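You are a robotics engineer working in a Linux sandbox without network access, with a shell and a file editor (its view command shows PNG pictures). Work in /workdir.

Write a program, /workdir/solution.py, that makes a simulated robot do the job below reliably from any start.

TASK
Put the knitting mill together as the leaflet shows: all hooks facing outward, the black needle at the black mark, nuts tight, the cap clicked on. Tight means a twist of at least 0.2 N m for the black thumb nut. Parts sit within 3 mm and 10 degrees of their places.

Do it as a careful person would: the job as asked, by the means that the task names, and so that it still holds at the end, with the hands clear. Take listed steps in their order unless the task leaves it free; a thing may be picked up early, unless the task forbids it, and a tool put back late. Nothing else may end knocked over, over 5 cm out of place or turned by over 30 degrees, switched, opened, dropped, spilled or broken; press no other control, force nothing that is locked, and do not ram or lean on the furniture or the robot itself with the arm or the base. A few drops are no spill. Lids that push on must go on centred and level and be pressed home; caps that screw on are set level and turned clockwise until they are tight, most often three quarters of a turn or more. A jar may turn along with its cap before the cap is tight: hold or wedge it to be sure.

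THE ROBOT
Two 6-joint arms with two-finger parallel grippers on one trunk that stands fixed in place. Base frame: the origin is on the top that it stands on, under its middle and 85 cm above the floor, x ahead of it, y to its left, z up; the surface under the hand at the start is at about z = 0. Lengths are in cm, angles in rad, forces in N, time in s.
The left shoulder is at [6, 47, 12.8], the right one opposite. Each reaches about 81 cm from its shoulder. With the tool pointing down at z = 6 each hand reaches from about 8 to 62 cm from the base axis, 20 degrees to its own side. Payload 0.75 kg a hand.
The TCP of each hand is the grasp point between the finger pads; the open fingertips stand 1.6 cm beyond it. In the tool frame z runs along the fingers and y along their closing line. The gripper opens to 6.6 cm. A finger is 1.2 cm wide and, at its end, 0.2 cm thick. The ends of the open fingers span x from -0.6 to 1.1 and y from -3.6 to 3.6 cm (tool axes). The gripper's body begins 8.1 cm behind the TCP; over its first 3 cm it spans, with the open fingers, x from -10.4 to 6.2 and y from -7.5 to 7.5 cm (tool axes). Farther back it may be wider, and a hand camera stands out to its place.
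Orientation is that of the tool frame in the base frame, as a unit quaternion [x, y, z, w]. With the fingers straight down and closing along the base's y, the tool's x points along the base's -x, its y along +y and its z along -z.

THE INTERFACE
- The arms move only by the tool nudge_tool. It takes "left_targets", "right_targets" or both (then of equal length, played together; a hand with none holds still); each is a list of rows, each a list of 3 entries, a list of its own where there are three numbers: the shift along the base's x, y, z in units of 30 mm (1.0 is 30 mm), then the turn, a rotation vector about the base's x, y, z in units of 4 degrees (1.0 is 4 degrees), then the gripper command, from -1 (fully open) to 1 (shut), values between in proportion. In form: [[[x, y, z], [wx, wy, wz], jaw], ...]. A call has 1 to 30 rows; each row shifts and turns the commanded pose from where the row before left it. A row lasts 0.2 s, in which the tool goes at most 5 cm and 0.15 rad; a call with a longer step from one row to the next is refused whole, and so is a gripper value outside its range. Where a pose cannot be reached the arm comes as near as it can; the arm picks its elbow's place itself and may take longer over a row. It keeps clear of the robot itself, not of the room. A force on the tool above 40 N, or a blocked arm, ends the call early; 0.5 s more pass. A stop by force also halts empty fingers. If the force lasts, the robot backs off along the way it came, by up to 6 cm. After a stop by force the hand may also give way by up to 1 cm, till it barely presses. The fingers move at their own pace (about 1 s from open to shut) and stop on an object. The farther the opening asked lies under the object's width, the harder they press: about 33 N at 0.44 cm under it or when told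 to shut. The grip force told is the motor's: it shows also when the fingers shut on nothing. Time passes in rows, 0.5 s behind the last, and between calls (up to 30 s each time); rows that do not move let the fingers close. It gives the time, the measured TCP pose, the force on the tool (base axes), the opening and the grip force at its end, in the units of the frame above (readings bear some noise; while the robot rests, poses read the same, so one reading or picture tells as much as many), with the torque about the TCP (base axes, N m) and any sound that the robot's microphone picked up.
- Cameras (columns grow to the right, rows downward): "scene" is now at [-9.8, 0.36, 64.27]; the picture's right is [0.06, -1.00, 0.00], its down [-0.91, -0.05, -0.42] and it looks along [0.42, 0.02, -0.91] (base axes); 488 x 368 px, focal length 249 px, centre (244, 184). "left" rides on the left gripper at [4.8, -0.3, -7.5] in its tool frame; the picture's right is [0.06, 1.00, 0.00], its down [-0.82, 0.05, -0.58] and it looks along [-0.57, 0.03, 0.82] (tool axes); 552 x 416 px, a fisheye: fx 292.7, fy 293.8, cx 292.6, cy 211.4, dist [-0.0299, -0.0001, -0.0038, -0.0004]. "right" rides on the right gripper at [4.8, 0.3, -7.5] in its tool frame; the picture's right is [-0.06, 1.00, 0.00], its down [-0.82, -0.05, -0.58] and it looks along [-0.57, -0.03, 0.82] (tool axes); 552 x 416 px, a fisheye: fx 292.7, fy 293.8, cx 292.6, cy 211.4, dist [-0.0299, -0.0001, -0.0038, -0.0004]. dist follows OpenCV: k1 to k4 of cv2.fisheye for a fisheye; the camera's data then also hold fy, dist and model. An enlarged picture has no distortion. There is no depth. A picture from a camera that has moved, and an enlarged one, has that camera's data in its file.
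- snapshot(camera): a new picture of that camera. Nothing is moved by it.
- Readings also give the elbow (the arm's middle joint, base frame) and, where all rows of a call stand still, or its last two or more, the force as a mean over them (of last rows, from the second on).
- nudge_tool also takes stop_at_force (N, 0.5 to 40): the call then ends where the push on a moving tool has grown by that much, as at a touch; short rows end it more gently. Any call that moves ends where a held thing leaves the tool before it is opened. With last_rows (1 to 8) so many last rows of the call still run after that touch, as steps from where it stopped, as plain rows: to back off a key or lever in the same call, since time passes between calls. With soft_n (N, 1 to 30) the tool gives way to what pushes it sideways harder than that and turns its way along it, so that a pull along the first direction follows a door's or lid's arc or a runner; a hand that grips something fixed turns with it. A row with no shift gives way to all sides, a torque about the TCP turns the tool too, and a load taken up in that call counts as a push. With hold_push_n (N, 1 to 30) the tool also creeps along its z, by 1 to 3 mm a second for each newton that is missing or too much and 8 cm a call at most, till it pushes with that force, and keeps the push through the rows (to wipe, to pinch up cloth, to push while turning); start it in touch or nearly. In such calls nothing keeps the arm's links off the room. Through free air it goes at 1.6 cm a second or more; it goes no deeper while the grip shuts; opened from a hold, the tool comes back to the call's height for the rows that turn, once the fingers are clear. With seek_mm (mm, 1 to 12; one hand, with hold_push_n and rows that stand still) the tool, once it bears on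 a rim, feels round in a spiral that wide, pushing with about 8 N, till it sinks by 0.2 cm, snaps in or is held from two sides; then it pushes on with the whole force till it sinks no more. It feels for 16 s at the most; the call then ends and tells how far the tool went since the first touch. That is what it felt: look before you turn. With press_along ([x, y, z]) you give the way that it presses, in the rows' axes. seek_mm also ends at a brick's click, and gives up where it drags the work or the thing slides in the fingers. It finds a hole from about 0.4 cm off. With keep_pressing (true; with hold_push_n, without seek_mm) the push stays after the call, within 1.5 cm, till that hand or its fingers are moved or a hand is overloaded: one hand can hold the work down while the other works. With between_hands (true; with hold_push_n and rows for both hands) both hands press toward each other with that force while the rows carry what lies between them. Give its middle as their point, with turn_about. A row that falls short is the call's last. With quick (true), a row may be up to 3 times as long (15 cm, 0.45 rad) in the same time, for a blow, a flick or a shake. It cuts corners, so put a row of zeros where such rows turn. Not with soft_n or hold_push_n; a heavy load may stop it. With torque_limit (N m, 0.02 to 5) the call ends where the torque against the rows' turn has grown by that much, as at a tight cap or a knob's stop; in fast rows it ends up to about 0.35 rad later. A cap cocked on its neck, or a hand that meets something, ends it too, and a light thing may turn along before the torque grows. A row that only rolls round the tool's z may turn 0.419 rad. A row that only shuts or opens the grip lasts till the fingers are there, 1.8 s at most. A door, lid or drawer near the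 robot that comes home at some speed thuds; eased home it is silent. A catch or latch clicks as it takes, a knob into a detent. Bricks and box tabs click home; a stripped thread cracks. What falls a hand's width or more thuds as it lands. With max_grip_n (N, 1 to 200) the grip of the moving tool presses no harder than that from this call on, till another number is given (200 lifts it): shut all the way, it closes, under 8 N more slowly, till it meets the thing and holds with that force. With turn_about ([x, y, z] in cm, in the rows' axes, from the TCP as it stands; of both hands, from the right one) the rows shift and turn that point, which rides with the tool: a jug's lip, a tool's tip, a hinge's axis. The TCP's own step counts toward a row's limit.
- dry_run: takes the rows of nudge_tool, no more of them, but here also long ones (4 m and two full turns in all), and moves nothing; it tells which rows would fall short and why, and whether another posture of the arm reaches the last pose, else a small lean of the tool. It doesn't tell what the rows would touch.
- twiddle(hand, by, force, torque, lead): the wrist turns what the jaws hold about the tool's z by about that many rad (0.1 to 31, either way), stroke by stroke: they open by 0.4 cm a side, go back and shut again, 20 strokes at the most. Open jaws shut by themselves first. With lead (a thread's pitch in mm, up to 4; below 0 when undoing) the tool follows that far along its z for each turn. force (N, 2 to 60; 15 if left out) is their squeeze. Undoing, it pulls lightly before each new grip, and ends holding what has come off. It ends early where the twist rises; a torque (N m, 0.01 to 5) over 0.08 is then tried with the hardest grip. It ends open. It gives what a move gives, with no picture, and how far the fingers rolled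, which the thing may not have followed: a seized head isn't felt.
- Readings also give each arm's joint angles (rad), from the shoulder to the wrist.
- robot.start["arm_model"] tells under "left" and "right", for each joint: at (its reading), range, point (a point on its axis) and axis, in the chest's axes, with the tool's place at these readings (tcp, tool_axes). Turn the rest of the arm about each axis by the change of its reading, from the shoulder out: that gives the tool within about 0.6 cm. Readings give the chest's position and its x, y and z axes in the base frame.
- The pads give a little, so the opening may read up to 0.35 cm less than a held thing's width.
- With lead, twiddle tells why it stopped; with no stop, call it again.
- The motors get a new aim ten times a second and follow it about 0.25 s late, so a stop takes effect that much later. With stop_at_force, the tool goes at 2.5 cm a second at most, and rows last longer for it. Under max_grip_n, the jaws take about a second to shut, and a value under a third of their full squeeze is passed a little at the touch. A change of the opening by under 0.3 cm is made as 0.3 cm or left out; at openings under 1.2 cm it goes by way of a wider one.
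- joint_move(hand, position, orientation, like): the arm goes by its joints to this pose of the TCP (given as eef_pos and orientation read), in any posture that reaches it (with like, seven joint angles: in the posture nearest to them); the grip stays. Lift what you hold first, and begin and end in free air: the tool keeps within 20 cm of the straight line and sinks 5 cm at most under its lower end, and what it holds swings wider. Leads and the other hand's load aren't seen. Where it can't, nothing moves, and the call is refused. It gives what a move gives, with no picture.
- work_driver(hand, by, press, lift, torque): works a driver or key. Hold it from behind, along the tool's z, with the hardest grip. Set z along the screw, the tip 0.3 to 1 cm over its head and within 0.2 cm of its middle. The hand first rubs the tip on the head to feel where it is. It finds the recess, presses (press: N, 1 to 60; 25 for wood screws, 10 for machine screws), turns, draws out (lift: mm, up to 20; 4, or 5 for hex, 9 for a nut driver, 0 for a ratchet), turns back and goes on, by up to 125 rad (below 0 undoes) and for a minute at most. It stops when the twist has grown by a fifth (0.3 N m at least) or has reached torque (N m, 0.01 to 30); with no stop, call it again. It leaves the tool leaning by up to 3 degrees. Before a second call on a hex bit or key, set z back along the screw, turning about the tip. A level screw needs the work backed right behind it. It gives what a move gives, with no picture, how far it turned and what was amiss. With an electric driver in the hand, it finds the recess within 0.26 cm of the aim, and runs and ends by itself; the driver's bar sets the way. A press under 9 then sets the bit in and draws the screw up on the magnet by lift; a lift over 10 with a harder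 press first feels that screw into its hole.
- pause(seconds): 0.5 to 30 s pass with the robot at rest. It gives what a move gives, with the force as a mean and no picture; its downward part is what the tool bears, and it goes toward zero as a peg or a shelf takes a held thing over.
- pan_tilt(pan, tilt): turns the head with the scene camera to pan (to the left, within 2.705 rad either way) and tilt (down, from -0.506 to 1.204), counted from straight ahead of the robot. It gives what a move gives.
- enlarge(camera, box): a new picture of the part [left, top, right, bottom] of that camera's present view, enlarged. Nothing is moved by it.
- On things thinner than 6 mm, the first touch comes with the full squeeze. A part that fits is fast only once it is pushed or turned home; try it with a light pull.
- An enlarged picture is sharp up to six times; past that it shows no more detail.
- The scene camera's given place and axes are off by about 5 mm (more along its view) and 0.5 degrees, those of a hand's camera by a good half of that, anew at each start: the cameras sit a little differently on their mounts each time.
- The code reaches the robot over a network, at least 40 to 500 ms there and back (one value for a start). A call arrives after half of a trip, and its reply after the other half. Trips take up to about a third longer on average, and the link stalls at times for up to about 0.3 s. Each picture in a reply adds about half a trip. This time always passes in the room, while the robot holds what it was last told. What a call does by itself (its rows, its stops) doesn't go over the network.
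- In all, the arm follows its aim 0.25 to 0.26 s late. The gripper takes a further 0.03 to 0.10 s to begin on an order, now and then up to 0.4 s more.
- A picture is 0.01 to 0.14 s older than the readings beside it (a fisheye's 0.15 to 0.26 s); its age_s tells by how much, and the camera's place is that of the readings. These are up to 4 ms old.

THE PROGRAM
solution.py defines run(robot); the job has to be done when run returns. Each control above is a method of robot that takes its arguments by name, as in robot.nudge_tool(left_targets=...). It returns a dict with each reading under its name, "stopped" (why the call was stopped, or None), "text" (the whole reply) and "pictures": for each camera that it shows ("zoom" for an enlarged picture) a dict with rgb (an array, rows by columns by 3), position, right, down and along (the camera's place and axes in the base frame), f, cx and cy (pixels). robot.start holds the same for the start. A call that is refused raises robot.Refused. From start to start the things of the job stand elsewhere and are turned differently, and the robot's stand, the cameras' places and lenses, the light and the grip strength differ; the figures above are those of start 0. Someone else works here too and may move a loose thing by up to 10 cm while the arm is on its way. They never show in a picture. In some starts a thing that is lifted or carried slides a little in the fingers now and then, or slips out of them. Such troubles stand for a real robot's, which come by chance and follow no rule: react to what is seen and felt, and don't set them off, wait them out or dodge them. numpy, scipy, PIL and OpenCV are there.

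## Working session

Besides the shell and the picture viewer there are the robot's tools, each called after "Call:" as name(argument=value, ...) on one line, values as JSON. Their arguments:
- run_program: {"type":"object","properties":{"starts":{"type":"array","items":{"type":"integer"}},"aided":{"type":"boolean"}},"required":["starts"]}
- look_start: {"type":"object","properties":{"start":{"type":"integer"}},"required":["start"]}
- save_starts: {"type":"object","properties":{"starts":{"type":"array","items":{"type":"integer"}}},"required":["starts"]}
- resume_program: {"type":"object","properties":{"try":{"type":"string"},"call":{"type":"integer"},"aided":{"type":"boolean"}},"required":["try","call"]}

Start 0 reads:
t: 0.0
left_eef_pos: [28.99, 30.22, 35.56]
left_orientation: [0.0, 1.0, 0.003, -0.003]
left_wrist_force: [0.0, 0.0, 0.1]
left_torque: [0.01, 0.02, 0.0]
left_grip_width: 6.6
left_grasp_force: 0.0
left_joint angles: [0.63, -0.157, 0.0, 1.309, 0.0, 1.998, 0.628]
left_elbow: [7.0, 46.3, 43.41]
right_eef_pos: [39.76, -46.94, 32.53]
right_orientation: [0.0, 1.0, 0.0, -0.004]
right_wrist_force: [0.2, 0.6, 0.3]
right_torque: [0.14, -0.21, 0.04]
right_grip_width: 6.6
right_grasp_force: 0.1
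right_joint angles: [0.002, -0.014, 0.0, 1.258, 0.0, 1.908, 0.002]
right_elbow: [11.5, -47.01, 42.9]
chest position: [-0.01, -0.0, 12.82]
chest axes: [[1.0, 0.0, 0.0], [0.0, 1.0, 0.0], [0.0, 0.0, 1.0]]
head pan, tilt: [0.058, 1.136]
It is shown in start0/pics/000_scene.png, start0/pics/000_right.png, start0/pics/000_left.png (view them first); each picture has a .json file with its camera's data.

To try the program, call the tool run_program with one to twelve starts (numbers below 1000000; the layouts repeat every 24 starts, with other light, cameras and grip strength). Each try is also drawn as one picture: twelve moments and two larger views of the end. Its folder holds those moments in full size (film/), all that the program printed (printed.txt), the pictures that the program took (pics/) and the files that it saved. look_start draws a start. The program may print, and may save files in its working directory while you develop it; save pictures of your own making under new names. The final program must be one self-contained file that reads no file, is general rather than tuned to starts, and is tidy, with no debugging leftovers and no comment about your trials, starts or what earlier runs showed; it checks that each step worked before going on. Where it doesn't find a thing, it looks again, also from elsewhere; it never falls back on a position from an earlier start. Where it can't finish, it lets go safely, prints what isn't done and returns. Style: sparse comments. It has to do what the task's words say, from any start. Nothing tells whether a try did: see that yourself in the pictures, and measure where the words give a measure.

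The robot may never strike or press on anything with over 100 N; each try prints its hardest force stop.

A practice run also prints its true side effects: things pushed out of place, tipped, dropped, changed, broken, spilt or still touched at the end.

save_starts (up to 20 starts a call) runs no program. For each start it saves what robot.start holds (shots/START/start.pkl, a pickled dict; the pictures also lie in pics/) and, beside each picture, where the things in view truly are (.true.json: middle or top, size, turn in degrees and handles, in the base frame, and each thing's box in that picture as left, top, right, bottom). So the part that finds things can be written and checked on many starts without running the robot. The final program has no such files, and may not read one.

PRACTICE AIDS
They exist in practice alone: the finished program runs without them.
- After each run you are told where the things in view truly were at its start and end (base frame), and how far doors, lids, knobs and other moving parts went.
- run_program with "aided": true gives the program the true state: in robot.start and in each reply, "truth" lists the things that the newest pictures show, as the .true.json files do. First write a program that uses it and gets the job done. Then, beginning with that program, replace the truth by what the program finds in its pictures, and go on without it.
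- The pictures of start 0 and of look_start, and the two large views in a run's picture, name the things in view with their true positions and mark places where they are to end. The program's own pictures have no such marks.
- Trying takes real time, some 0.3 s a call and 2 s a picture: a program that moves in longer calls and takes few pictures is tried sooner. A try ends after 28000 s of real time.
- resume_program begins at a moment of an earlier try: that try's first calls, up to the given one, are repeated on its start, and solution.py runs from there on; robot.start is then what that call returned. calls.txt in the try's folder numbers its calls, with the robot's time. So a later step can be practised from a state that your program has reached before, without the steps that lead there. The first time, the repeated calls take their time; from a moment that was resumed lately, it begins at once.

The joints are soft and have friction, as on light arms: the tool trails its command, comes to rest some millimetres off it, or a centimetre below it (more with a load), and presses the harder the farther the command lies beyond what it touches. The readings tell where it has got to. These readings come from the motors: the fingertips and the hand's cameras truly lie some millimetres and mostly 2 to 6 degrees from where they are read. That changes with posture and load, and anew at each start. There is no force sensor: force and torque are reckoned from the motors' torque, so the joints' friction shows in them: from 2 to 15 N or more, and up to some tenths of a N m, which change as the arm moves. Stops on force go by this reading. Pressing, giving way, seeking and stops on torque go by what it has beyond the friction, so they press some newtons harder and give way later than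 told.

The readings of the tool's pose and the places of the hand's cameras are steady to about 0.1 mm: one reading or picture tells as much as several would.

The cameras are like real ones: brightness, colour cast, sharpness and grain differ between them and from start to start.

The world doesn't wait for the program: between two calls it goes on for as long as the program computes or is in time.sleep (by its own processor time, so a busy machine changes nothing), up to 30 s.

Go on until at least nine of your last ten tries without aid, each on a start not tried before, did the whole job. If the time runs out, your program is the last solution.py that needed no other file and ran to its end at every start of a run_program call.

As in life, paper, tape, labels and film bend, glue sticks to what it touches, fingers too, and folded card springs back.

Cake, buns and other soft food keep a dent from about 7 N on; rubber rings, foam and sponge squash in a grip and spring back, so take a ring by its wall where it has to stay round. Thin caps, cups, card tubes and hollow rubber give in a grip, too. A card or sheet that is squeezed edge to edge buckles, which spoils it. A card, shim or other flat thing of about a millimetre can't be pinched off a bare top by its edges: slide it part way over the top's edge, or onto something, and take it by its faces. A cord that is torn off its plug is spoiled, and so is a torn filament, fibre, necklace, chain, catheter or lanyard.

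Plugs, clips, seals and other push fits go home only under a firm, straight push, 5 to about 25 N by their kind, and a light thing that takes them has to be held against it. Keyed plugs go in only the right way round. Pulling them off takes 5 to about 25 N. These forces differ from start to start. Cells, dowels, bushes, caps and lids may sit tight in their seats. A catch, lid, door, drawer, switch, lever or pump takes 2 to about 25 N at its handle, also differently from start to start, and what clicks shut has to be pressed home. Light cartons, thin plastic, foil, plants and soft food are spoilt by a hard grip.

```bash
cd /workdir; ls -laR . | head -50; cat start0/pics/*.json; nproc; free -g; python3 -V; pip list 2>/dev/null
```

```text
.:
total 16
drwxr-xr-x  4 agent agent 4096 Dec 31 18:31 .
drwxr-xr-x 22 root  root  4096 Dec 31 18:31 ..
drwxr-xr-x  2 agent agent 4096 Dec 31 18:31 pics
drwxr-xr-x  3 agent agent 4096 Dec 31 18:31 start0

./pics:
total 8
drwxr-xr-x 2 agent agent 4096 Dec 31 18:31 .
drwxr-xr-x 4 agent agent 4096 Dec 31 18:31 ..

./start0:
total 12
drwxr-xr-x 3 agent agent 4096 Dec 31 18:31 .
drwxr-xr-x 4 agent agent 4096 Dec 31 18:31 ..
drwxr-xr-x 2 agent agent 4096 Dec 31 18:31 pics

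./start0/pics:
total 944
drwxr-xr-x 2 agent agent   4096 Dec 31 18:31 .
drwxr-xr-x 3 agent agent   4096 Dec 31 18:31 ..
-rw-r--r-- 1 agent agent    273 Jan  1  1970 000_left.json
-rw-r--r-- 1 agent agent 324927 Jan  1  1970 000_left.png
-rw-r--r-- 1 agent agent    277 Jan  1  1970 000_right.json
-rw-r--r-- 1 agent agent 340054 Jan  1  1970 000_right.png
-rw-r--r-- 1 agent agent    193 Jan  1  1970 000_scene.json
-rw-r--r-- 1 agent agent 273697 Jan  1  1970 000_scene.png
{"position": [24.3, 29.99, 43.11], "right": [-0.0568, 0.9983, 0.0064], "down": [0.8205, 0.0431, 0.5701], "along": [0.5689, 0.0377, -0.8216], "f": 292.7, "cx": 292.6, "cy": 211.4, "fy": 293.8, "dist": [-0.0299, -0.0001, -0.0038, -0.0004], "model": "fisheye", "age_s": 0.181}{"position": [35.07, -46.66, 40.09], "right": [0.0627, 0.9981, -0.0003], "down": [0.8217, -0.0515, 0.5675], "along": [0.5664, -0.0358, -0.8234], "f": 292.7, "cx": 292.6, "cy": 211.4, "fy": 293.8, "dist": [-0.0299, -0.0001, -0.0038, -0.0004], "model": "fisheye", "age_s": 0.205}{"position": [-9.8, 0.36, 64.27], "right": [0.0575, -0.9983, 0.0], "down": [-0.9053, -0.0522, -0.4215], "along": [0.4208, 0.0242, -0.9068], "f": 249.4, "cx": 244.0, "cy": 184.0, "age_s": 0.031}2
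               total        used        free      shared  buff/cache   available
Mem:               3           0           3           0           0           3
Swap:              0           0           0
Python 3.13.15
```

View /workdir/start0/pics/000_scene.png

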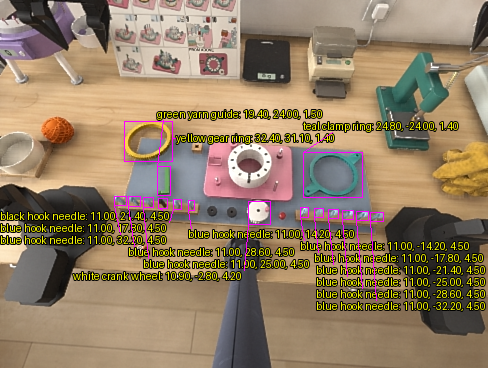

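View /workdir/start0/pics/000_right.png

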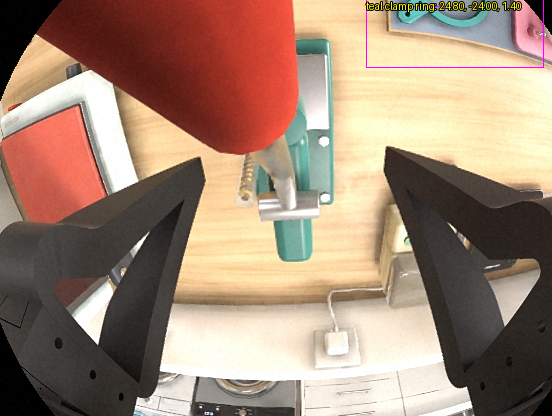

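View /workdir/start0/pics/000_left.png

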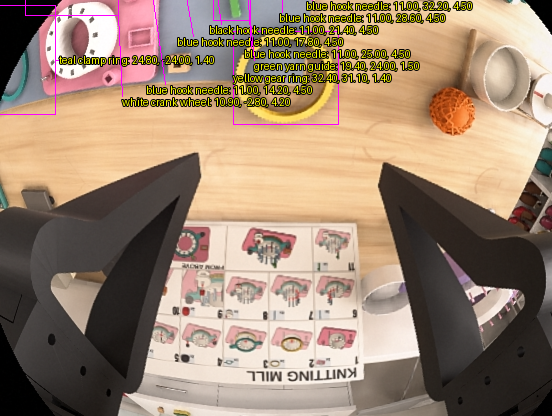

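Call:
save_starts(starts=[0,1,2,3,4,5,6,7,8,9,10,11,12,13,14,15,16,17,18,19])

```text
shots/0: start.pkl, pics/000_scene.true.json, pics/000_right.true.json, pics/000_left.true.json
shots/1: start.pkl, pics/000_scene.true.json, pics/000_right.true.json, pics/000_left.true.json
shots/2: start.pkl, pics/000_scene.true.json, pics/000_right.true.json, pics/000_left.true.json
shots/3: start.pkl, pics/000_scene.true.json, pics/000_right.true.json, pics/000_left.true.json
shots/4: start.pkl, pics/000_scene.true.json, pics/000_right.true.json, pics/000_left.true.json
shots/5: start.pkl, pics/000_scene.true.json, pics/000_right.true.json, pics/000_left.true.json
shots/6: start.pkl, pics/000_scene.true.json, pics/000_right.true.json, pics/000_left.true.json
shots/7: start.pkl, pics/000_scene.true.json, pics/000_right.true.json, pics/000_left.true.json
shots/8: start.pkl, pics/000_scene.true.json, pics/000_right.true.json, pics/000_left.true.json
shots/9: start.pkl, pics/000_scene.true.json, pics/000_right.true.json, pics/000_left.true.json
shots/10: start.pkl, pics/000_scene.true.json, pics/000_right.true.json, pics/000_left.true.json
shots/11: start.pkl, pics/000_scene.true.json, pics/000_right.true.json, pics/000_left.true.json
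shots/12: start.pkl, pics/000_scene.true.json, pics/000_right.true.json, pics/000_left.true.json
shots/13: start.pkl, pics/000_scene.true.json, pics/000_right.true.json, pics/000_left.true.json
shots/14: start.pkl, pics/000_scene.true.json, pics/000_right.true.json, pics/000_left.true.json
shots/15: start.pkl, pics/000_scene.true.json, pics/000_right.true.json, pics/000_left.true.json
shots/16: start.pkl, pics/000_scene.true.json, pics/000_right.true.json, pics/000_left.true.json
shots/17: start.pkl, pics/000_scene.true.json, pics/000_right.true.json, pics/000_left.true.json
shots/18: start.pkl, pics/000_scene.true.json, pics/000_right.true.json, pics/000_left.true.json
shots/19: start.pkl, pics/000_scene.true.json, pics/000_right.true.json, pics/000_left.true.json
```

Call:
look_start(start=1)

```text
t: 0.0
left_eef_pos: [28.9, 30.34, 34.45]
left_orientation: [0.0, 1.0, 0.003, -0.003]
left_wrist_force: [-0.3, -0.6, -1.2]
left_torque: [0.01, -0.01, 0.02]
left_grip_width: 6.59
left_grasp_force: 0.0
left_joint angles: [0.63, -0.176, 0.0, 1.37, 0.0, 1.957, 0.628]
left_elbow: [6.51, 46.59, 43.4]
right_eef_pos: [39.77, -47.0, 32.56]
right_orientation: [0.001, 1.0, 0.0, -0.004]
right_wrist_force: [-0.3, 0.2, -0.2]
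right_torque: [0.12, -0.13, 0.03]
right_grip_width: 6.59
right_grasp_force: 0.0
right_joint angles: [0.0, -0.014, 0.0, 1.257, 0.0, 1.908, 0.002]
right_elbow: [11.5, -47.0, 42.89]
chest position: [-0.0, 0.0, 12.8]
chest axes: [[1.0, 0.0, 0.0], [0.0, 1.0, 0.0], [0.0, 0.0, 1.0]]
head pan, tilt: [0.134, 1.201]
pictures: runs/002_start1/pics/000_scene.png, runs/002_start1/pics/000_right.png, runs/002_start1/pics/000_left.png
```

```bash
cd /workdir; cat shots/0/pics/000_scene.true.json; echo; cat shots/1/pics/000_scene.true.json; echo; python3 -c "
import pickle
d=pickle.load(open('shots/0/start.pkl','rb'))
for k,v in d.items():
    if k=='pictures':
        for c,p in v.items(): print(c,{a:(b if a!='rgb' else b.shape) for a,b in p.items()})
    else: print(k,repr(v))
"; python3 -c "import numpy,scipy,cv2,PIL;print(numpy.__version__,scipy.__version__,cv2.__version__,PIL.__version__)"; python3 -c "import matplotlib" ; python3 -c "import mujoco"
```

```text
{"time_s": 0.0, "things": [{"name": "yellow gear ring", "centre": [32.4, 31.1, 1.4], "size": [14.0, 14.0, 1.4], "yaw": -71.0, "tilt": 6, "foot_top_z": [-0.2, 2.9], "box": [124, 121, 172, 161]}, {"name": "teal clamp ring", "centre": [24.8, -24.0, 1.4], "size": [22.2, 13.8, 1.0], "yaw": -50.0, "tilt": 0, "foot_top_z": [0.9, 1.9], "box": [303, 152, 362, 197]}, {"name": "black hook needle", "centre": [11.0, 21.4, 4.5], "size": [1.3, 0.6, 7.1], "yaw": -180.0, "tilt": 0, "foot_top_z": [0.9, 8.0], "box": [158, 198, 167, 208]}, {"name": "blue hook needle", "centre": [11.0, 17.8, 4.5], "size": [1.3, 0.6, 7.1], "yaw": -180.0, "tilt": 0, "foot_top_z": [0.9, 8.0], "box": [173, 199, 181, 209]}, {"name": "blue hook needle", "centre": [11.0, 14.2, 4.5], "size": [1.3, 0.6, 7.1], "yaw": -180.0, "tilt": 0, "foot_top_z": [0.9, 8.0], "box": [188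, 200, 194, 210]}, {"name": "blue hook needle", "centre": [11.0, -14.2, 4.5], "size": [1.3, 0.6, 7.1], "yaw": -180.0, "tilt": 0, "foot_top_z": [0.9, 8.0], "box": [300, 207, 308, 217]}, {"name": "blue hook needle", "centre": [11.0, -17.8, 4.5], "size": [1.3, 0.6, 7.1], "yaw": -180.0, "tilt": 0, "foot_top_z": [0.9, 8.0], "box": [314, 208, 323, 217]}, {"name": "blue hook needle", "centre": [11.0, -21.4, 4.5], "size": [1.3, 0.6, 7.1], "yaw": -180.0, "tilt": 0, "foot_top_z": [0.9, 8.0], "box": [328, 209, 338, 218]}, {"name": "blue hook needle", "centre": [11.0, -25.0, 4.5], "size": [1.3, 0.6, 7.1], "yaw": -180.0, "tilt": 0, "foot_top_z": [0.9, 8.0], "box": [342, 210, 353, 219]}, {"name": "blue hook needle", "centre": [11.0, -28.6, 4.5], "size": [1.3, 0.6, 7.1], "yaw": -180.0, "tilt": 0, "foot_top_z": [0.9, 8.0], "box": [356, 211, 368, 220]}, {"name": "blue hook needle", "centre": [11.0, -32.2, 4.5], "size": [1.3, 0.6, 7.1], "yaw": -180.0, "tilt": 0, "foot_top_z": [0.9, 8.0], "box": [370, 212, 383, 221]}, {"name": "blue hook needle", "centre": [11.0, 32.2, 4.5], "size": [1.3, 0.6, 7.1], "yaw": -180.0, "tilt": 0, "foot_top_z": [0.9, 8.0], "box": [114, 196, 126, 205]}, {"name": "blue hook needle", "centre": [11.0, 28.6, 4.5], "size": [1.3, 0.6, 7.1], "yaw": -180.0, "tilt": 0, "foot_top_z": [0.9, 8.0], "box": [128, 196, 140, 206]}, {"name": "blue hook needle", "centre": [11.0, 25.0, 4.5], "size": [1.3, 0.6, 7.1], "yaw": -180.0, "tilt": 0, "foot_top_z": [0.9, 8.0], "box": [143, 197, 153, 207]}, {"name": "white crank wheel", "centre": [10.9, -2.8, 4.2], "size": [5.4, 5.4, 6.6], "yaw": -90.0, "tilt": 0, "foot_top_z": [0.9, 7.5], "box": [248, 201, 270, 224]}, {"name": "green yarn guide", "centre": [19.4, 24.0, 1.5], "size": [3.2, 1.3, 8.5], "yaw": -78.0, "tilt": 90, "foot_top_z": [0.8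, 2.2], "box": [157, 166, 170, 195]}]}
{"time_s": 0.0, "things": [{"name": "yellow gear ring", "centre": [29.7, 35.4, 1.3], "size": [14.0, 14.0, 1.4], "yaw": -26.0, "tilt": 5, "foot_top_z": [-0.1, 2.8], "box": [135, 108, 179, 146]}, {"name": "teal clamp ring", "centre": [24.8, -24.0, 1.4], "size": [22.2, 13.8, 1.0], "yaw": -50.0, "tilt": 0, "foot_top_z": [0.9, 1.9], "box": [312, 141, 372, 183]}, {"name": "black hook needle", "centre": [11.0, 21.4, 4.5], "size": [1.3, 0.6, 7.1], "yaw": -180.0, "tilt": 0, "foot_top_z": [0.9, 8.0], "box": [179, 174, 187, 184]}, {"name": "blue hook needle", "centre": [11.0, 17.8, 4.5], "size": [1.3, 0.6, 7.1], "yaw": -180.0, "tilt": 0, "foot_top_z": [0.9, 8.0], "box": [192, 176, 199, 185]}, {"name": "blue hook needle", "centre": [11.0, 14.2, 4.5], "size": [1.3, 0.6, 7.1], "yaw": -180.0, "tilt": 0, "foot_top_z": [0.9, 8.0], "box": [206, 178, 211, 187]}, {"name": "blue hook needle", "centre": [11.0, -14.2, 4.5], "size": [1.3, 0.6, 7.1], "yaw": -180.0, "tilt": 0, "foot_top_z": [0.9, 8.0], "box": [309, 191, 317, 200]}, {"name": "blue hook needle", "centre": [11.0, -17.8, 4.5], "size": [1.3, 0.6, 7.1], "yaw": -180.0, "tilt": 0, "foot_top_z": [0.9, 8.0], "box": [322, 193, 331, 201]}, {"name": "blue hook needle", "centre": [11.0, -21.4, 4.5], "size": [1.3, 0.6, 7.1], "yaw": -180.0, "tilt": 0, "foot_top_z": [0.9, 8.0], "box": [335, 195, 345, 203]}, {"name": "blue hook needle", "centre": [11.0, -25.0, 4.5], "size": [1.3, 0.6, 7.1], "yaw": -180.0, "tilt": 0, "foot_top_z": [0.9, 8.0], "box": [348, 197, 359, 205]}, {"name": "blue hook needle", "centre": [11.0, -28.6, 4.5], "size": [1.3, 0.6, 7.1], "yaw": -180.0, "tilt": 0, "foot_top_z": [0.9, 8.0], "box": [361, 198, 374, 207]}, {"name": "blue hook needle", "centre": [11.0, -32.2, 4.5], "size": [1.3, 0.6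, 7.1], "yaw": -180.0, "tilt": 0, "foot_top_z": [0.9, 8.0], "box": [375, 200, 388, 208]}, {"name": "blue hook needle", "centre": [11.0, 32.2, 4.5], "size": [1.3, 0.6, 7.1], "yaw": -180.0, "tilt": 0, "foot_top_z": [0.9, 8.0], "box": [140, 169, 151, 179]}, {"name": "blue hook needle", "centre": [11.0, 28.6, 4.5], "size": [1.3, 0.6, 7.1], "yaw": -180.0, "tilt": 0, "foot_top_z": [0.9, 8.0], "box": [153, 171, 163, 181]}, {"name": "blue hook needle", "centre": [11.0, 25.0, 4.5], "size": [1.3, 0.6, 7.1], "yaw": -180.0, "tilt": 0, "foot_top_z": [0.9, 8.0], "box": [166, 173, 175, 182]}, {"name": "white crank wheel", "centre": [10.9, -2.8, 4.2], "size": [5.4, 5.4, 6.6], "yaw": -90.0, "tilt": 0, "foot_top_z": [0.9, 7.5], "box": [260, 182, 281, 204]}, {"name": "green yarn guide", "centre": [36.3, 14.9, 1.2], "size": [3.2, 1.3, 8.5], "yaw": -28.0, "tilt": 90, "foot_top_z": [-0.1, 2.5], "box": [214, 109, 236, 126]}]}
stopped None
text 't: 0.0\nleft_eef_pos: [28.99, 30.22, 35.56]\nleft_orientation: [0.0, 1.0, 0.003, -0.003]\nleft_wrist_force: [0.0, 0.0, 0.1]\nleft_torque: [0.01, 0.02, 0.0]\nleft_grip_width: 6.6\nleft_grasp_force: 0.0\nleft_joint angles: [0.63, -0.157, 0.0, 1.309, 0.0, 1.998, 0.628]\nleft_elbow: [7.0, 46.3, 43.41]\nright_eef_pos: [39.76, -46.94, 32.53]\nright_orientation: [0.0, 1.0, 0.0, -0.004]\nright_wrist_force: [0.2, 0.6, 0.3]\nright_torque: [0.14, -0.21, 0.04]\nright_grip_width: 6.6\nright_grasp_force: 0.1\nright_joint angles: [0.002, -0.014, 0.0, 1.258, 0.0, 1.908, 0.002]\nright_elbow: [11.5, -47.01, 42.9]\nchest position: [-0.01, -0.0, 12.82]\nchest axes: [[1.0, 0.0, 0.0], [0.0, 1.0, 0.0], [0.0, 0.0, 1.0]]\nhead pan, tilt: [0.058, 1.136]'
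t 0.0
left_eef_pos [28.99, 30.22, 35.56]
left_orientation [0.0, 1.0, 0.003, -0.003]
left_wrist_force [0.0, 0.0, 0.1]
left_torque [0.01, 0.02, 0.0]
left_grip_width 6.6
left_grasp_force 0.0
left_joint angles [0.63, -0.157, 0.0, 1.309, 0.0, 1.998, 0.628]
left_elbow [7.0, 46.3, 43.41]
right_eef_pos [39.76, -46.94, 32.53]
right_orientation [0.0, 1.0, 0.0, -0.004]
right_wrist_force [0.2, 0.6, 0.3]
right_torque [0.14, -0.21, 0.04]
right_grip_width 6.6
right_grasp_force 0.1
right_joint angles [0.002, -0.014, 0.0, 1.258, 0.0, 1.908, 0.002]
right_elbow [11.5, -47.01, 42.9]
chest position [-0.01, -0.0, 12.82]
chest axes [[1.0, 0.0, 0.0], [0.0, 1.0, 0.0], [0.0, 0.0, 1.0]]
head pan, tilt [0.058, 1.136]
scene {'position': array([-9.8 ,  0.36, 64.27]), 'right': array([ 0.0575, -0.9983,  0.    ]), 'down': array([-0.9053, -0.0522, -0.4215]), 'along': array([ 0.4208,  0.0242, -0.9068]), 'f': 249.4, 'cx': 244.0, 'cy': 184.0, 'age_s': 0.031, 'rgb': (368, 488, 3)}
right {'position': array([ 35.07, -46.66,  40.09]), 'right': array([ 6.270e-02,  9.981e-01, -3.000e-04]), 'down': array([ 0.8217, -0.0515,  0.5675]), 'along': array([ 0.5664, -0.0358, -0.8234]), 'f': 292.7, 'cx': 292.6, 'cy': 211.4, 'fy': 293.8, 'dist': array([-0.0299, -0.0001, -0.0038, -0.0004]), 'model': 'fisheye', 'age_s': 0.205, 'rgb': (416, 552, 3)}
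left {'position': array([24.3 , 29.99, 43.11]), 'right': array([-0.0568,  0.9983,  0.0064]), 'down': array([0.8205, 0.0431, 0.5701]), 'along': array([ 0.5689,  0.0377, -0.8216]), 'f': 292.7, 'cx': 292.6, 'cy': 211.4, 'fy': 293.8, 'dist': array([-0.0299, -0.0001, -0.0038, -0.0004]), 'model': 'fisheye', 'age_s': 0.181, 'rgb': (416, 552, 3)}
arm_model {'left': {'at': [0.63094, -0.15638, 0.0, 1.30917, -0.0007, 1.99788, 0.62902], 'range': [[-3.05433, 3.05433], [-1.81514, 1.22173], [0.0, 0.0], [0.03491, 3.10669], [-3.05433, 3.05433], [-1.8326, 2.19911], [-3.05433, 3.05433]], 'point': [[6.0, 47.0, -4.8], [6.0, 47.0, 0.0], [6.0, 47.0, 0.0], [6.98, 46.29, 30.56], [21.73, 35.51, 38.68], [29.11, 30.11, 42.74], [29.04, 30.18, 32.27]], 'axis': [[0.0, 0.0, -1.0], [0.5899, 0.8075, 0.0], [0.0, 0.0, 0.0], [0.5899, 0.8075, 0.0], [-0.738, 0.5391, -0.4059], [0.5897, 0.8076, 0.0006], [0.007, -0.0058, 1.0]], 'slides': [False, False, False, False, False, False, False], 'tcp': [28.98, 30.23, 22.77], 'tool_axes': [[-1.0, 0.0008, 0.0062], [0.0008, 1.0, 0.0058], [-0.0062, 0.0058, -1.0]]}, 'right': {'at': [0.00209, -0.01431, 0.0, 1.25838, -0.00017, 1.90695, 0.00192], 'range': [[-3.05433, 3.05433], [-1.81514, 1.22173], [0.0, 0.0], [0.03491, 3.10669], [-3.05433, 3.05433], [-1.8326, 2.19911], [-3.05433, 3.05433]], 'point': [[6.0, -47.0, -4.8], [6.0, -47.0, 0.0], [6.0, -47.0, 0.0], [11.53, -46.99, 30.09], [30.47, -46.95, 36.5], [39.94, -46.93, 39.71], [39.84, -46.93, 29.24]], 'axis': [[0.0, 0.0, 1.0], [-0.0021, 1.0, 0.0], [0.0, 0.0, 0.0], [-0.0021, 1.0, 0.0], [0.9471, 0.002, 0.3209], [-0.002, 1.0, -0.0001], [-0.0095, -0.0002, -1.0]], 'slides': [False, False, False, False, False, False, False], 'tcp': [39.76, -46.93, 19.74], 'tool_axes': [[-1.0, 0.0006, 0.0087], [0.0006, 1.0, -0.0002], [-0.0087, -0.0002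, -1.0]]}}
2.3.5 1.16.1 4.12.0 12.3.0Traceback (most recent call last):
  File "<string>", line 1, in <module>
    import matplotlib
ModuleNotFoundError: No module named 'matplotlib'
```

View /workdir/runs/002_start1/pics/000_scene.png

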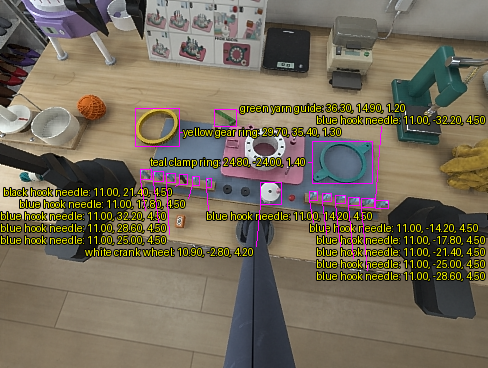

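```bash
cd /workdir; cat > solution.py <<'EOF'
import numpy as np
def run(robot):
    r=robot.pan_tilt(pan=0.15, tilt=0.62)
    print(r['text'])
    r=robot.snapshot(camera='scene')
    p=r['pictures']['scene']
    print({k:v for k,v in p.items() if k!='rgb'})
    robot.pan_tilt(pan=0.0, tilt=1.15)
    r=robot.snapshot(camera='scene')
    for box in ([190,130,290,230],[100,115,210,215],[280,140,400,230],[190,185,290,235]):
        r=robot.enlarge(camera='scene', box=box)
        print({k:(v if k!='rgb' else v.shape) for k,v in r['pictures']['zoom'].items()})
    print(r['text'])
EOF
python3 - <<'EOF'
import json,glob
for s in range(20):
    d=json.load(open(f'shots/{s}/pics/000_scene.true.json'))
    print(s,[(t['name'][:12],t['centre'],t['yaw'],t['tilt']) for t in d['things'] if 'blue' not in t['name']], len(d['things']))
EOF
```

```text
0 [('yellow gear ', [32.4, 31.1, 1.4], -71.0, 6), ('teal clamp r', [24.8, -24.0, 1.4], -50.0, 0), ('black hook n', [11.0, 21.4, 4.5], -180.0, 0), ('white crank ', [10.9, -2.8, 4.2], -90.0, 0), ('green yarn g', [19.4, 24.0, 1.5], -78.0, 90)] 16
1 [('yellow gear ', [29.7, 35.4, 1.3], -26.0, 5), ('teal clamp r', [24.8, -24.0, 1.4], -50.0, 0), ('black hook n', [11.0, 21.4, 4.5], -180.0, 0), ('white crank ', [10.9, -2.8, 4.2], -90.0, 0), ('green yarn g', [36.3, 14.9, 1.2], -28.0, 90)] 16
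2 [('yellow gear ', [27.2, 29.3, 1.6], 92.0, 0), ('teal clamp r', [24.8, -24.0, 1.4], -50.0, 0), ('black hook n', [11.0, 21.4, 4.5], 180.0, 0), ('white crank ', [10.9, -2.8, 4.2], -90.0, 0), ('green yarn g', [28.4, 17.2, 1.5], 159.0, 90)] 16
3 [('yellow gear ', [23.3, 29.5, 1.6], 127.0, 0), ('teal clamp r', [24.8, -24.0, 1.4], -50.0, 0), ('black hook n', [11.0, 21.4, 4.5], 180.0, 0), ('white crank ', [10.9, -2.8, 4.2], -90.0, 0), ('green yarn g', [40.2, 20.8, 0.6], 92.0, 90), ('orange row c', [3.3, 13.5, 1.1], -36.0, 0)] 16
4 [('yellow gear ', [31.6, 26.0, 1.6], 78.0, 0), ('teal clamp r', [24.8, -24.0, 1.4], -50.0, 0), ('black hook n', [11.0, 21.4, 4.5], 180.0, 0), ('white crank ', [10.9, -2.8, 4.2], -90.0, 0), ('green yarn g', [21.2, 24.6, 1.5], 4.0, 90)] 16
5 [('yellow gear ', [26.3, 34.4, 1.6], 64.0, 7), ('teal clamp r', [24.8, -24.0, 1.4], -50.0, 0), ('black hook n', [11.0, 21.4, 4.5], 180.0, 0), ('white crank ', [10.9, -2.8, 4.2], -90.0, 0), ('green yarn g', [19.3, 14.8, 1.5], -91.0, 90)] 16Traceback (most recent call last):
  File "<stdin>", line 4, in <module>
KeyError: 'yaw'
```

Call:
run_program(starts=[0], aided=true)

```text
start 0: the program ran to its end; ended at 5 s after 8 calls; force stops 0; side effects: none; picture: runs/003_start0/film.png
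truly, at the start (base frame, cm): yellow gear ring middle [32.4, 31.1, 1.4], turned -71.0 degrees; teal clamp ring middle [24.8, -24.0, 1.4], turned -50.0 degrees; black hook needle middle [11.0, 21.4, 4.5], turned -180.0 degrees; blue hook needle middle [11.0, 17.8, 4.5], turned -180.0 degrees; blue hook needle middle [11.0, 14.2, 4.5], turned -180.0 degrees; blue hook needle middle [11.0, -14.2, 4.5], turned -180.0 degrees; blue hook needle middle [11.0, -17.8, 4.5], turned -180.0 degrees; blue hook needle middle [11.0, -21.4, 4.5], turned -180.0 degrees; blue hook needle middle [11.0, -25.0, 4.5], turned -180.0 degrees; blue hook needle middle [11.0, -28.6, 4.5], turned -180.0 degrees; blue hook needle middle [11.0, -32.2, 4.5], turned -180.0 degrees; blue hook needle middle [11.0, 32.2, 4.5], turned -180.0 degrees; blue hook needle middle [11.0, 28.6, 4.5], turned -180.0 degrees; blue hook needle middle [11.0, 25.0, 4.5], turned -180.0 degrees; white crank wheel middle [10.9, -2.8, 4.2], turned -90.0 degrees; green yarn guide middle [19.4, 24.0, 1.5], turned -78.0 degrees
truly, at the end (base frame, cm): yellow gear ring middle [32.4, 31.1, 1.4], turned -71.0 degrees; teal clamp ring middle [24.8, -24.0, 1.4], turned -50.0 degrees; black hook needle middle [11.0, 21.4, 4.5], turned -180.0 degrees; blue hook needle middle [11.0, 17.8, 4.5], turned -180.0 degrees; blue hook needle middle [11.0, 14.2, 4.5], turned -180.0 degrees; blue hook needle middle [11.0, -14.2, 4.5], turned -180.0 degrees; blue hook needle middle [11.0, -17.8, 4.5], turned -180.0 degrees; blue hook needle middle [11.0, -21.4, 4.5], turned -180.0 degrees; blue hook needle middle [11.0, -25.0, 4.5], turned -180.0 degrees; blue hook needle middle [11.0, -28.6, 4.5], turned -180.0 degrees; blue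 hook needle middle [11.0, -32.2, 4.5], turned -180.0 degrees; blue hook needle middle [11.0, 32.2, 4.5], turned -180.0 degrees; blue hook needle middle [11.0, 28.6, 4.5], turned -180.0 degrees; blue hook needle middle [11.0, 25.0, 4.5], turned -180.0 degrees; white crank wheel middle [10.9, -2.8, 4.2], turned -90.0 degrees; green yarn guide middle [19.4, 24.0, 1.5], turned -78.0 degrees
truly, parts that move: eyelet press lever turns from 0 (shut) to 50 (open) degrees: -0 at the start, -0 to -0 on the way, -0 at the end; eyelet press ram slides from 0 (shut) to 22 (open) mm: 0 at the start, 0 to 0 on the way, 0 at the end
t: 1.5
left_eef_pos: [28.99, 30.22, 35.57]
left_orientation: [0.0, 1.0, 0.003, -0.003]
left_wrist_force: [-2.0, 0.6, -2.1]
left_torque: [-0.06, -0.16, 0.06]
left_grip_width: 6.6
left_grasp_force: 0.0
left_joint angles: [0.63, -0.157, 0.0, 1.309, 0.0, 1.998, 0.628]
left_elbow: [7.0, 46.3, 43.41]
right_eef_pos: [39.75, -46.94, 32.51]
right_orientation: [0.0, 1.0, 0.0, -0.004]
right_wrist_force: [4.5, 0.1, 4.9]
right_torque: [-0.03, 0.14, 0.0]
right_grip_width: 6.6
right_grasp_force: 0.1
right_joint angles: [0.002, -0.014, 0.0, 1.258, 0.0, 1.906, 0.002]
right_elbow: [11.5, -47.01, 42.9]
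chest position: [-0.01, -0.0, 12.82]
chest axes: [[1.0, 0.0, 0.0], [0.0, 1.0, 0.0], [0.0, 0.0, 1.0]]
head pan, tilt: [0.15, 0.618]
{'position': array([-7.03,  1.36, 68.31]), 'right': array([ 0.1491, -0.9888,  0.    ]), 'down': array([-0.5733, -0.0865, -0.8148]), 'along': array([ 0.8057,  0.1215, -0.5798]), 'f': 249.4, 'cx': 244.0, 'cy': 184.0, 'age_s': 0.02}
{'position': array([-9.910e+00,  1.000e-02,  6.417e+01]), 'right': array([ 0.0013, -1.    ,  0.    ]), 'down': array([-0.9135, -0.0012, -0.4068]), 'along': array([ 4.068e-01,  5.000e-04, -9.135e-01]), 'f': 917.9, 'cx': 258.7, 'cy': 198.7, 'age_s': 0.029, 'rgb': (368, 488, 3)}
{'position': array([-9.910e+00,  1.000e-02,  6.417e+01]), 'right': array([ 0.0013, -1.    ,  0.    ]), 'down': array([-0.9135, -0.0012, -0.4068]), 'along': array([ 4.068e-01,  5.000e-04, -9.135e-01]), 'f': 917.9, 'cx': 571.5, 'cy': 253.9, 'age_s': 0.049, 'rgb': (368, 488, 3)}
{'position': array([-9.910e+00,  1.000e-02,  6.417e+01]), 'right': array([ 0.0013, -1.    ,  0.    ]), 'down': array([-0.9135, -0.0012, -0.4068]), 'along': array([ 4.068e-01,  5.000e-04, -9.135e-01]), 'f': 1014.3, 'cx': -146.4, 'cy': 179.9, 'age_s': 0.026, 'rgb': (368, 488, 3)}
{'position': array([-9.910e+00,  1.000e-02,  6.417e+01]), 'right': array([ 0.0013, -1.    ,  0.    ]), 'down': array([-0.9135, -0.0012, -0.4068]), 'along': array([ 4.068e-01,  5.000e-04, -9.135e-01]), 'f': 1217.2, 'cx': 263.5, 'cy': 57.1, 'age_s': 0.022, 'rgb': (368, 488, 3)}
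4.88 times; it has an f, cx and cy of its own
```

```bash
cd /workdir; ls -R runs/003_start0; cat runs/003_start0/calls.txt; python3 - <<'EOF'
import json,glob
for s in range(20):
    d=json.load(open(f'shots/{s}/pics/000_scene.true.json'))
    print(s,[(t['name'][:12],t['centre'],t.get('yaw'),t.get('tilt')) for t in d['things'] if 'blue' not in t['name']], len(d['things']))
    names=set()
for f in glob.glob('shots/*/pics/*.true.json'):
    for t in json.load(open(f))['things']: names.add((t['name'],tuple(t.get('size',[]))))
for n in sorted(names): print(n)
EOF
```

```text
runs/003_start0:
calls.txt
film
film.png
pics
printed.txt
solution.py

runs/003_start0/film:
00_0s.png
01_0s.png
02_2s.png
03_2s.png
04_2s.png
05_2s.png
06_4s.png
07_4s.png
08_4s.png
09_4s.png
10_5s.png
11_5s.png

runs/003_start0/pics:
000_left.json
000_left.png
000_right.json
000_right.png
000_scene.json
000_scene.png
002_scene.json
002_scene.png
004_scene.json
004_scene.png
005_zoom.json
005_zoom.png
006_zoom.json
006_zoom.png
007_zoom.json
007_zoom.png
008_zoom.json
008_zoom.png
1 1.5 s pan_tilt
2 1.7 s snapshot
3 3.4 s pan_tilt
4 3.6 s snapshot
5 3.9 s enlarge
6 4.2 s enlarge
7 4.5 s enlarge
8 4.9 s enlarge
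0 [('yellow gear ', [32.4, 31.1, 1.4], -71.0, 6), ('teal clamp r', [24.8, -24.0, 1.4], -50.0, 0), ('black hook n', [11.0, 21.4, 4.5], -180.0, 0), ('white crank ', [10.9, -2.8, 4.2], -90.0, 0), ('green yarn g', [19.4, 24.0, 1.5], -78.0, 90)] 16
1 [('yellow gear ', [29.7, 35.4, 1.3], -26.0, 5), ('teal clamp r', [24.8, -24.0, 1.4], -50.0, 0), ('black hook n', [11.0, 21.4, 4.5], -180.0, 0), ('white crank ', [10.9, -2.8, 4.2], -90.0, 0), ('green yarn g', [36.3, 14.9, 1.2], -28.0, 90)] 16
2 [('yellow gear ', [27.2, 29.3, 1.6], 92.0, 0), ('teal clamp r', [24.8, -24.0, 1.4], -50.0, 0), ('black hook n', [11.0, 21.4, 4.5], 180.0, 0), ('white crank ', [10.9, -2.8, 4.2], -90.0, 0), ('green yarn g', [28.4, 17.2, 1.5], 159.0, 90)] 16
3 [('yellow gear ', [23.3, 29.5, 1.6], 127.0, 0), ('teal clamp r', [24.8, -24.0, 1.4], -50.0, 0), ('black hook n', [11.0, 21.4, 4.5], 180.0, 0), ('white crank ', [10.9, -2.8, 4.2], -90.0, 0), ('green yarn g', [40.2, 20.8, 0.6], 92.0, 90), ('orange row c', [3.3, 13.5, 1.1], -36.0, 0)] 16
4 [('yellow gear ', [31.6, 26.0, 1.6], 78.0, 0), ('teal clamp r', [24.8, -24.0, 1.4], -50.0, 0), ('black hook n', [11.0, 21.4, 4.5], 180.0, 0), ('white crank ', [10.9, -2.8, 4.2], -90.0, 0), ('green yarn g', [21.2, 24.6, 1.5], 4.0, 90)] 16
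5 [('yellow gear ', [26.3, 34.4, 1.6], 64.0, 7), ('teal clamp r', [24.8, -24.0, 1.4], -50.0, 0), ('black hook n', [11.0, 21.4, 4.5], 180.0, 0), ('white crank ', [10.9, -2.8, 4.2], -90.0, 0), ('green yarn g', [19.3, 14.8, 1.5], -91.0, 90)] 16
6 [('yellow gear ', [25.3, 36.7, 1.3], -172.0, 5), ('teal clamp r', [24.8, -24.0, 1.4], -50.0, 0), ('white crank ', [10.9, -2.8, 4.2], -90.0, 0), ('green yarn g', [35.4, 23.9, 1.2], -68.0, 82), ('orange row c', [2.6, 29.2, 1.1], 81.0, 0), ('black thumb ', [11.1, 9.2, 1.7], -90.0, 0), ('black thumb ', [11.1, 4.0, 1.7], -90.0, 0), ('eyelet press', [39.5, -48.0, 29.9], None, None), ('eyelet press', [42.0, -48.0, 10.9], None, None), ('ball of yarn', [33.0, 58.0, 3.0], 90.0, 0)] 16
7 [('yellow gear ', [22.8, 37.4, 1.3], 39.0, 5), ('teal clamp r', [24.8, -24.0, 1.4], -50.0, 0), ('black hook n', [11.1, 21.4, 4.5], 180.0, 0), ('white crank ', [10.9, -2.8, 4.2], -90.0, 0), ('green yarn g', [24.6, 15.3, 1.5], -111.0, 90)] 16
8 [('yellow gear ', [33.0, 32.5, 1.3], 67.0, 5), ('teal clamp r', [24.8, -24.0, 1.4], -50.0, 0), ('black hook n', [11.0, 21.4, 4.5], -180.0, 0), ('white crank ', [10.9, -2.8, 4.2], -90.0, 0), ('green yarn g', [19.2, 17.4, 1.5], 124.0, 90)] 16
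9 [('yellow gear ', [24.7, 36.7, 1.3], 17.0, 5), ('teal clamp r', [24.8, -24.0, 1.4], -50.0, 0), ('black hook n', [11.0, 21.4, 4.5], 180.0, 0), ('white crank ', [10.9, -2.8, 4.2], -90.0, 0), ('green yarn g', [27.0, 20.9, 1.5], -62.0, 90), ('orange row c', [1.1, 33.2, 1.1], 61.0, 0), ('black thumb ', [11.1, 9.2, 1.7], -90.0, 0), ('black thumb ', [11.1, 4.0, 1.7], -90.0, 0)] 16
10 [('yellow gear ', [29.9, 29.2, 1.6], 166.0, 0), ('teal clamp r', [24.8, -24.0, 1.4], -50.0, 0), ('black hook n', [11.0, 21.4, 4.5], 180.0, 0), ('white crank ', [10.9, -2.8, 4.2], -90.0, 0), ('green yarn g', [35.3, -7.6, 1.2], -14.0, 90), ('orange row c', [2.1, 19.2, 1.1], 119.0, 0)] 16
11 [('yellow gear ', [27.4, 31.6, 1.6], -136.0, 0), ('teal clamp r', [24.8, -24.0, 1.4], -50.0, 0), ('black hook n', [11.0, 21.4, 4.5], 180.0, 0), ('white crank ', [10.9, -2.8, 4.2], -90.0, 0), ('green yarn g', [39.1, 19.5, 0.6], 148.0, 90)] 16
12 [('yellow gear ', [31.5, 31.3, 1.4], 103.0, 6), ('teal clamp r', [24.8, -24.0, 1.4], -50.0, 0), ('black hook n', [11.0, 21.4, 4.5], 180.0, 0), ('white crank ', [10.9, -2.8, 4.2], -90.0, 0), ('green yarn g', [31.5, 15.8, 5.1], 180.0, 2)] 16
13 [('yellow gear ', [21.2, 31.2, 1.6], -9.0, 0), ('teal clamp r', [24.8, -24.0, 1.4], -50.0, 0), ('black hook n', [11.0, 21.4, 4.5], -180.0, 0), ('white crank ', [10.9, -2.8, 4.2], -90.0, 0), ('green yarn g', [36.1, 24.4, 1.1], -69.0, 82), ('orange row c', [3.5, 16.2, 1.1], -164.0, 0)] 16
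14 [('yellow gear ', [34.6, 27.7, 1.5], 45.0, 7), ('teal clamp r', [24.8, -24.0, 1.4], -50.0, 0), ('black hook n', [11.0, 21.4, 4.5], -180.0, 0), ('white crank ', [10.9, -2.8, 4.2], -90.0, 0), ('green yarn g', [21.5, 22.9, 1.5], 38.0, 90)] 16
15 [('yellow gear ', [23.1, 29.5, 1.6], 165.0, 0), ('teal clamp r', [24.8, -24.0, 1.4], -50.0, 0), ('black hook n', [11.0, 21.4, 4.5], -180.0, 0), ('white crank ', [10.9, -2.8, 4.2], -90.0, 0), ('green yarn g', [35.6, 24.7, 1.3], 113.0, 99)] 16
16 [('yellow gear ', [24.8, 32.2, 1.6], 166.0, 0), ('teal clamp r', [24.8, -24.0, 1.4], -50.0, 0), ('black hook n', [11.0, 21.4, 4.5], -180.0, 0), ('white crank ', [10.9, -2.8, 4.2], -90.0, 0), ('green yarn g', [36.8, 16.2, 1.2], -38.0, 90)] 16
17 [('yellow gear ', [23.0, 32.1, 1.6], -143.0, 0), ('teal clamp r', [24.8, -24.0, 1.4], -50.0, 0), ('black hook n', [11.0, 21.4, 4.5], 180.0, 0), ('white crank ', [10.9, -2.8, 4.2], -90.0, 0), ('green yarn g', [22.9, 19.0, 1.5], 59.0, 90)] 16
18 [('yellow gear ', [32.4, 26.1, 1.6], -82.0, 0), ('teal clamp r', [24.8, -24.0, 1.4], -50.0, 0), ('black hook n', [11.0, 21.4, 4.5], 180.0, 0), ('white crank ', [10.9, -2.8, 4.2], -90.0, 0), ('green yarn g', [35.6, 14.2, 0.8], -155.0, 83)] 16
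19 [('yellow gear ', [31.4, 29.2, 1.5], 96.0, 7), ('teal clamp r', [24.8, -24.0, 1.4], -50.0, 0), ('black hook n', [11.0, 21.4, 4.5], -180.0, 0), ('white crank ', [10.9, -2.8, 4.2], -90.0, 0), ('green yarn g', [21.9, 17.2, 1.5], 171.0, 90)] 16
('ball of yarn', (7.0, 7.0, 5.9))
('black hook needle', (1.3, 0.6, 7.1))
('black thumb nut', (2.7, 2.7, 1.5))
('blue hook needle', (1.3, 0.6, 7.1))
('eyelet press lever', ())
('eyelet press ram', ())
('green yarn guide', (3.2, 1.3, 8.5))
('orange row counter', (3.2, 2.0, 2.2))
('teal clamp ring', (22.2, 13.8, 1.0))
('white crank wheel', (5.4, 5.4, 6.6))
('yellow gear ring', (14.0, 14.0, 1.4))
```

View /workdir/runs/003_start0/film.png

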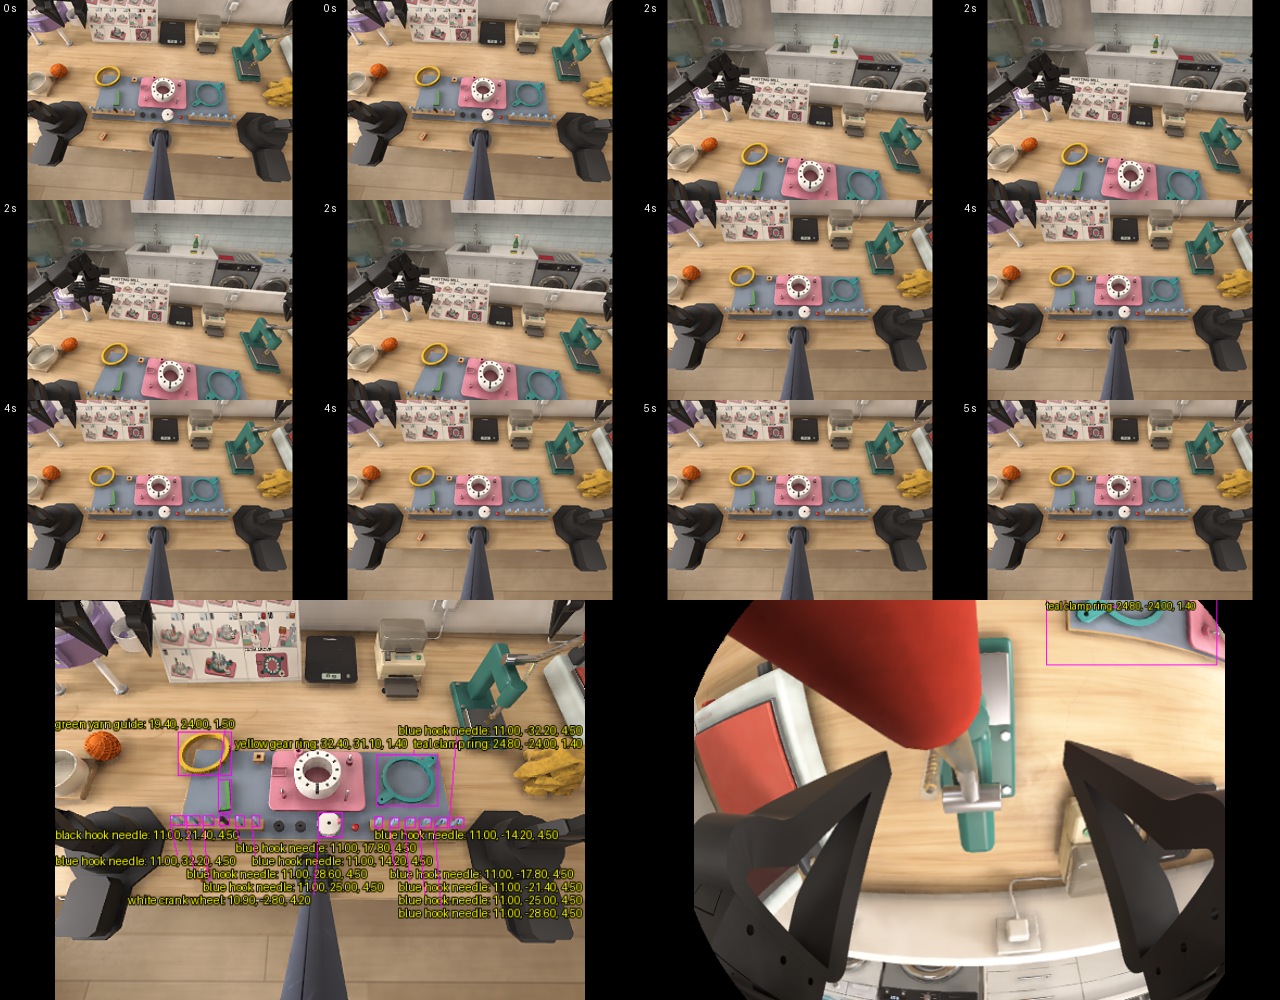

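```bash
cd /workdir; mkdir -p tmp tools; cat > tools/mont.py <<'EOF'
import sys
from PIL import Image, ImageDraw
def mont(files,out,cols=2,scale=1.0,label=True):
    ims=[Image.open(f).convert('RGB') for f in files]
    ims=[i.resize((int(i.width*scale),int(i.height*scale)),Image.LANCZOS) for i in ims]
    w=max(i.width for i in ims);h=max(i.height for i in ims)
    rows=(len(ims)+cols-1)//cols
    M=Image.new('RGB',(w*cols,h*rows))
    d=ImageDraw.Draw(M)
    for k,(i,f) in enumerate(zip(ims,files)):
        M.paste(i,((k%cols)*w,(k//cols)*h))
        if label: d.text(((k%cols)*w+3,(k//cols)*h+3),f.split('/')[-1],fill=(255,255,0))
    M.save(out)
if __name__=='__main__':
    mont(sys.argv[4:],sys.argv[1],int(sys.argv[2]),float(sys.argv[3]))
EOF
python3 tools/mont.py tmp/m.png 2 1.5 runs/003_start0/pics/00[5-8]_zoom.png
```

```text
(no output)
```

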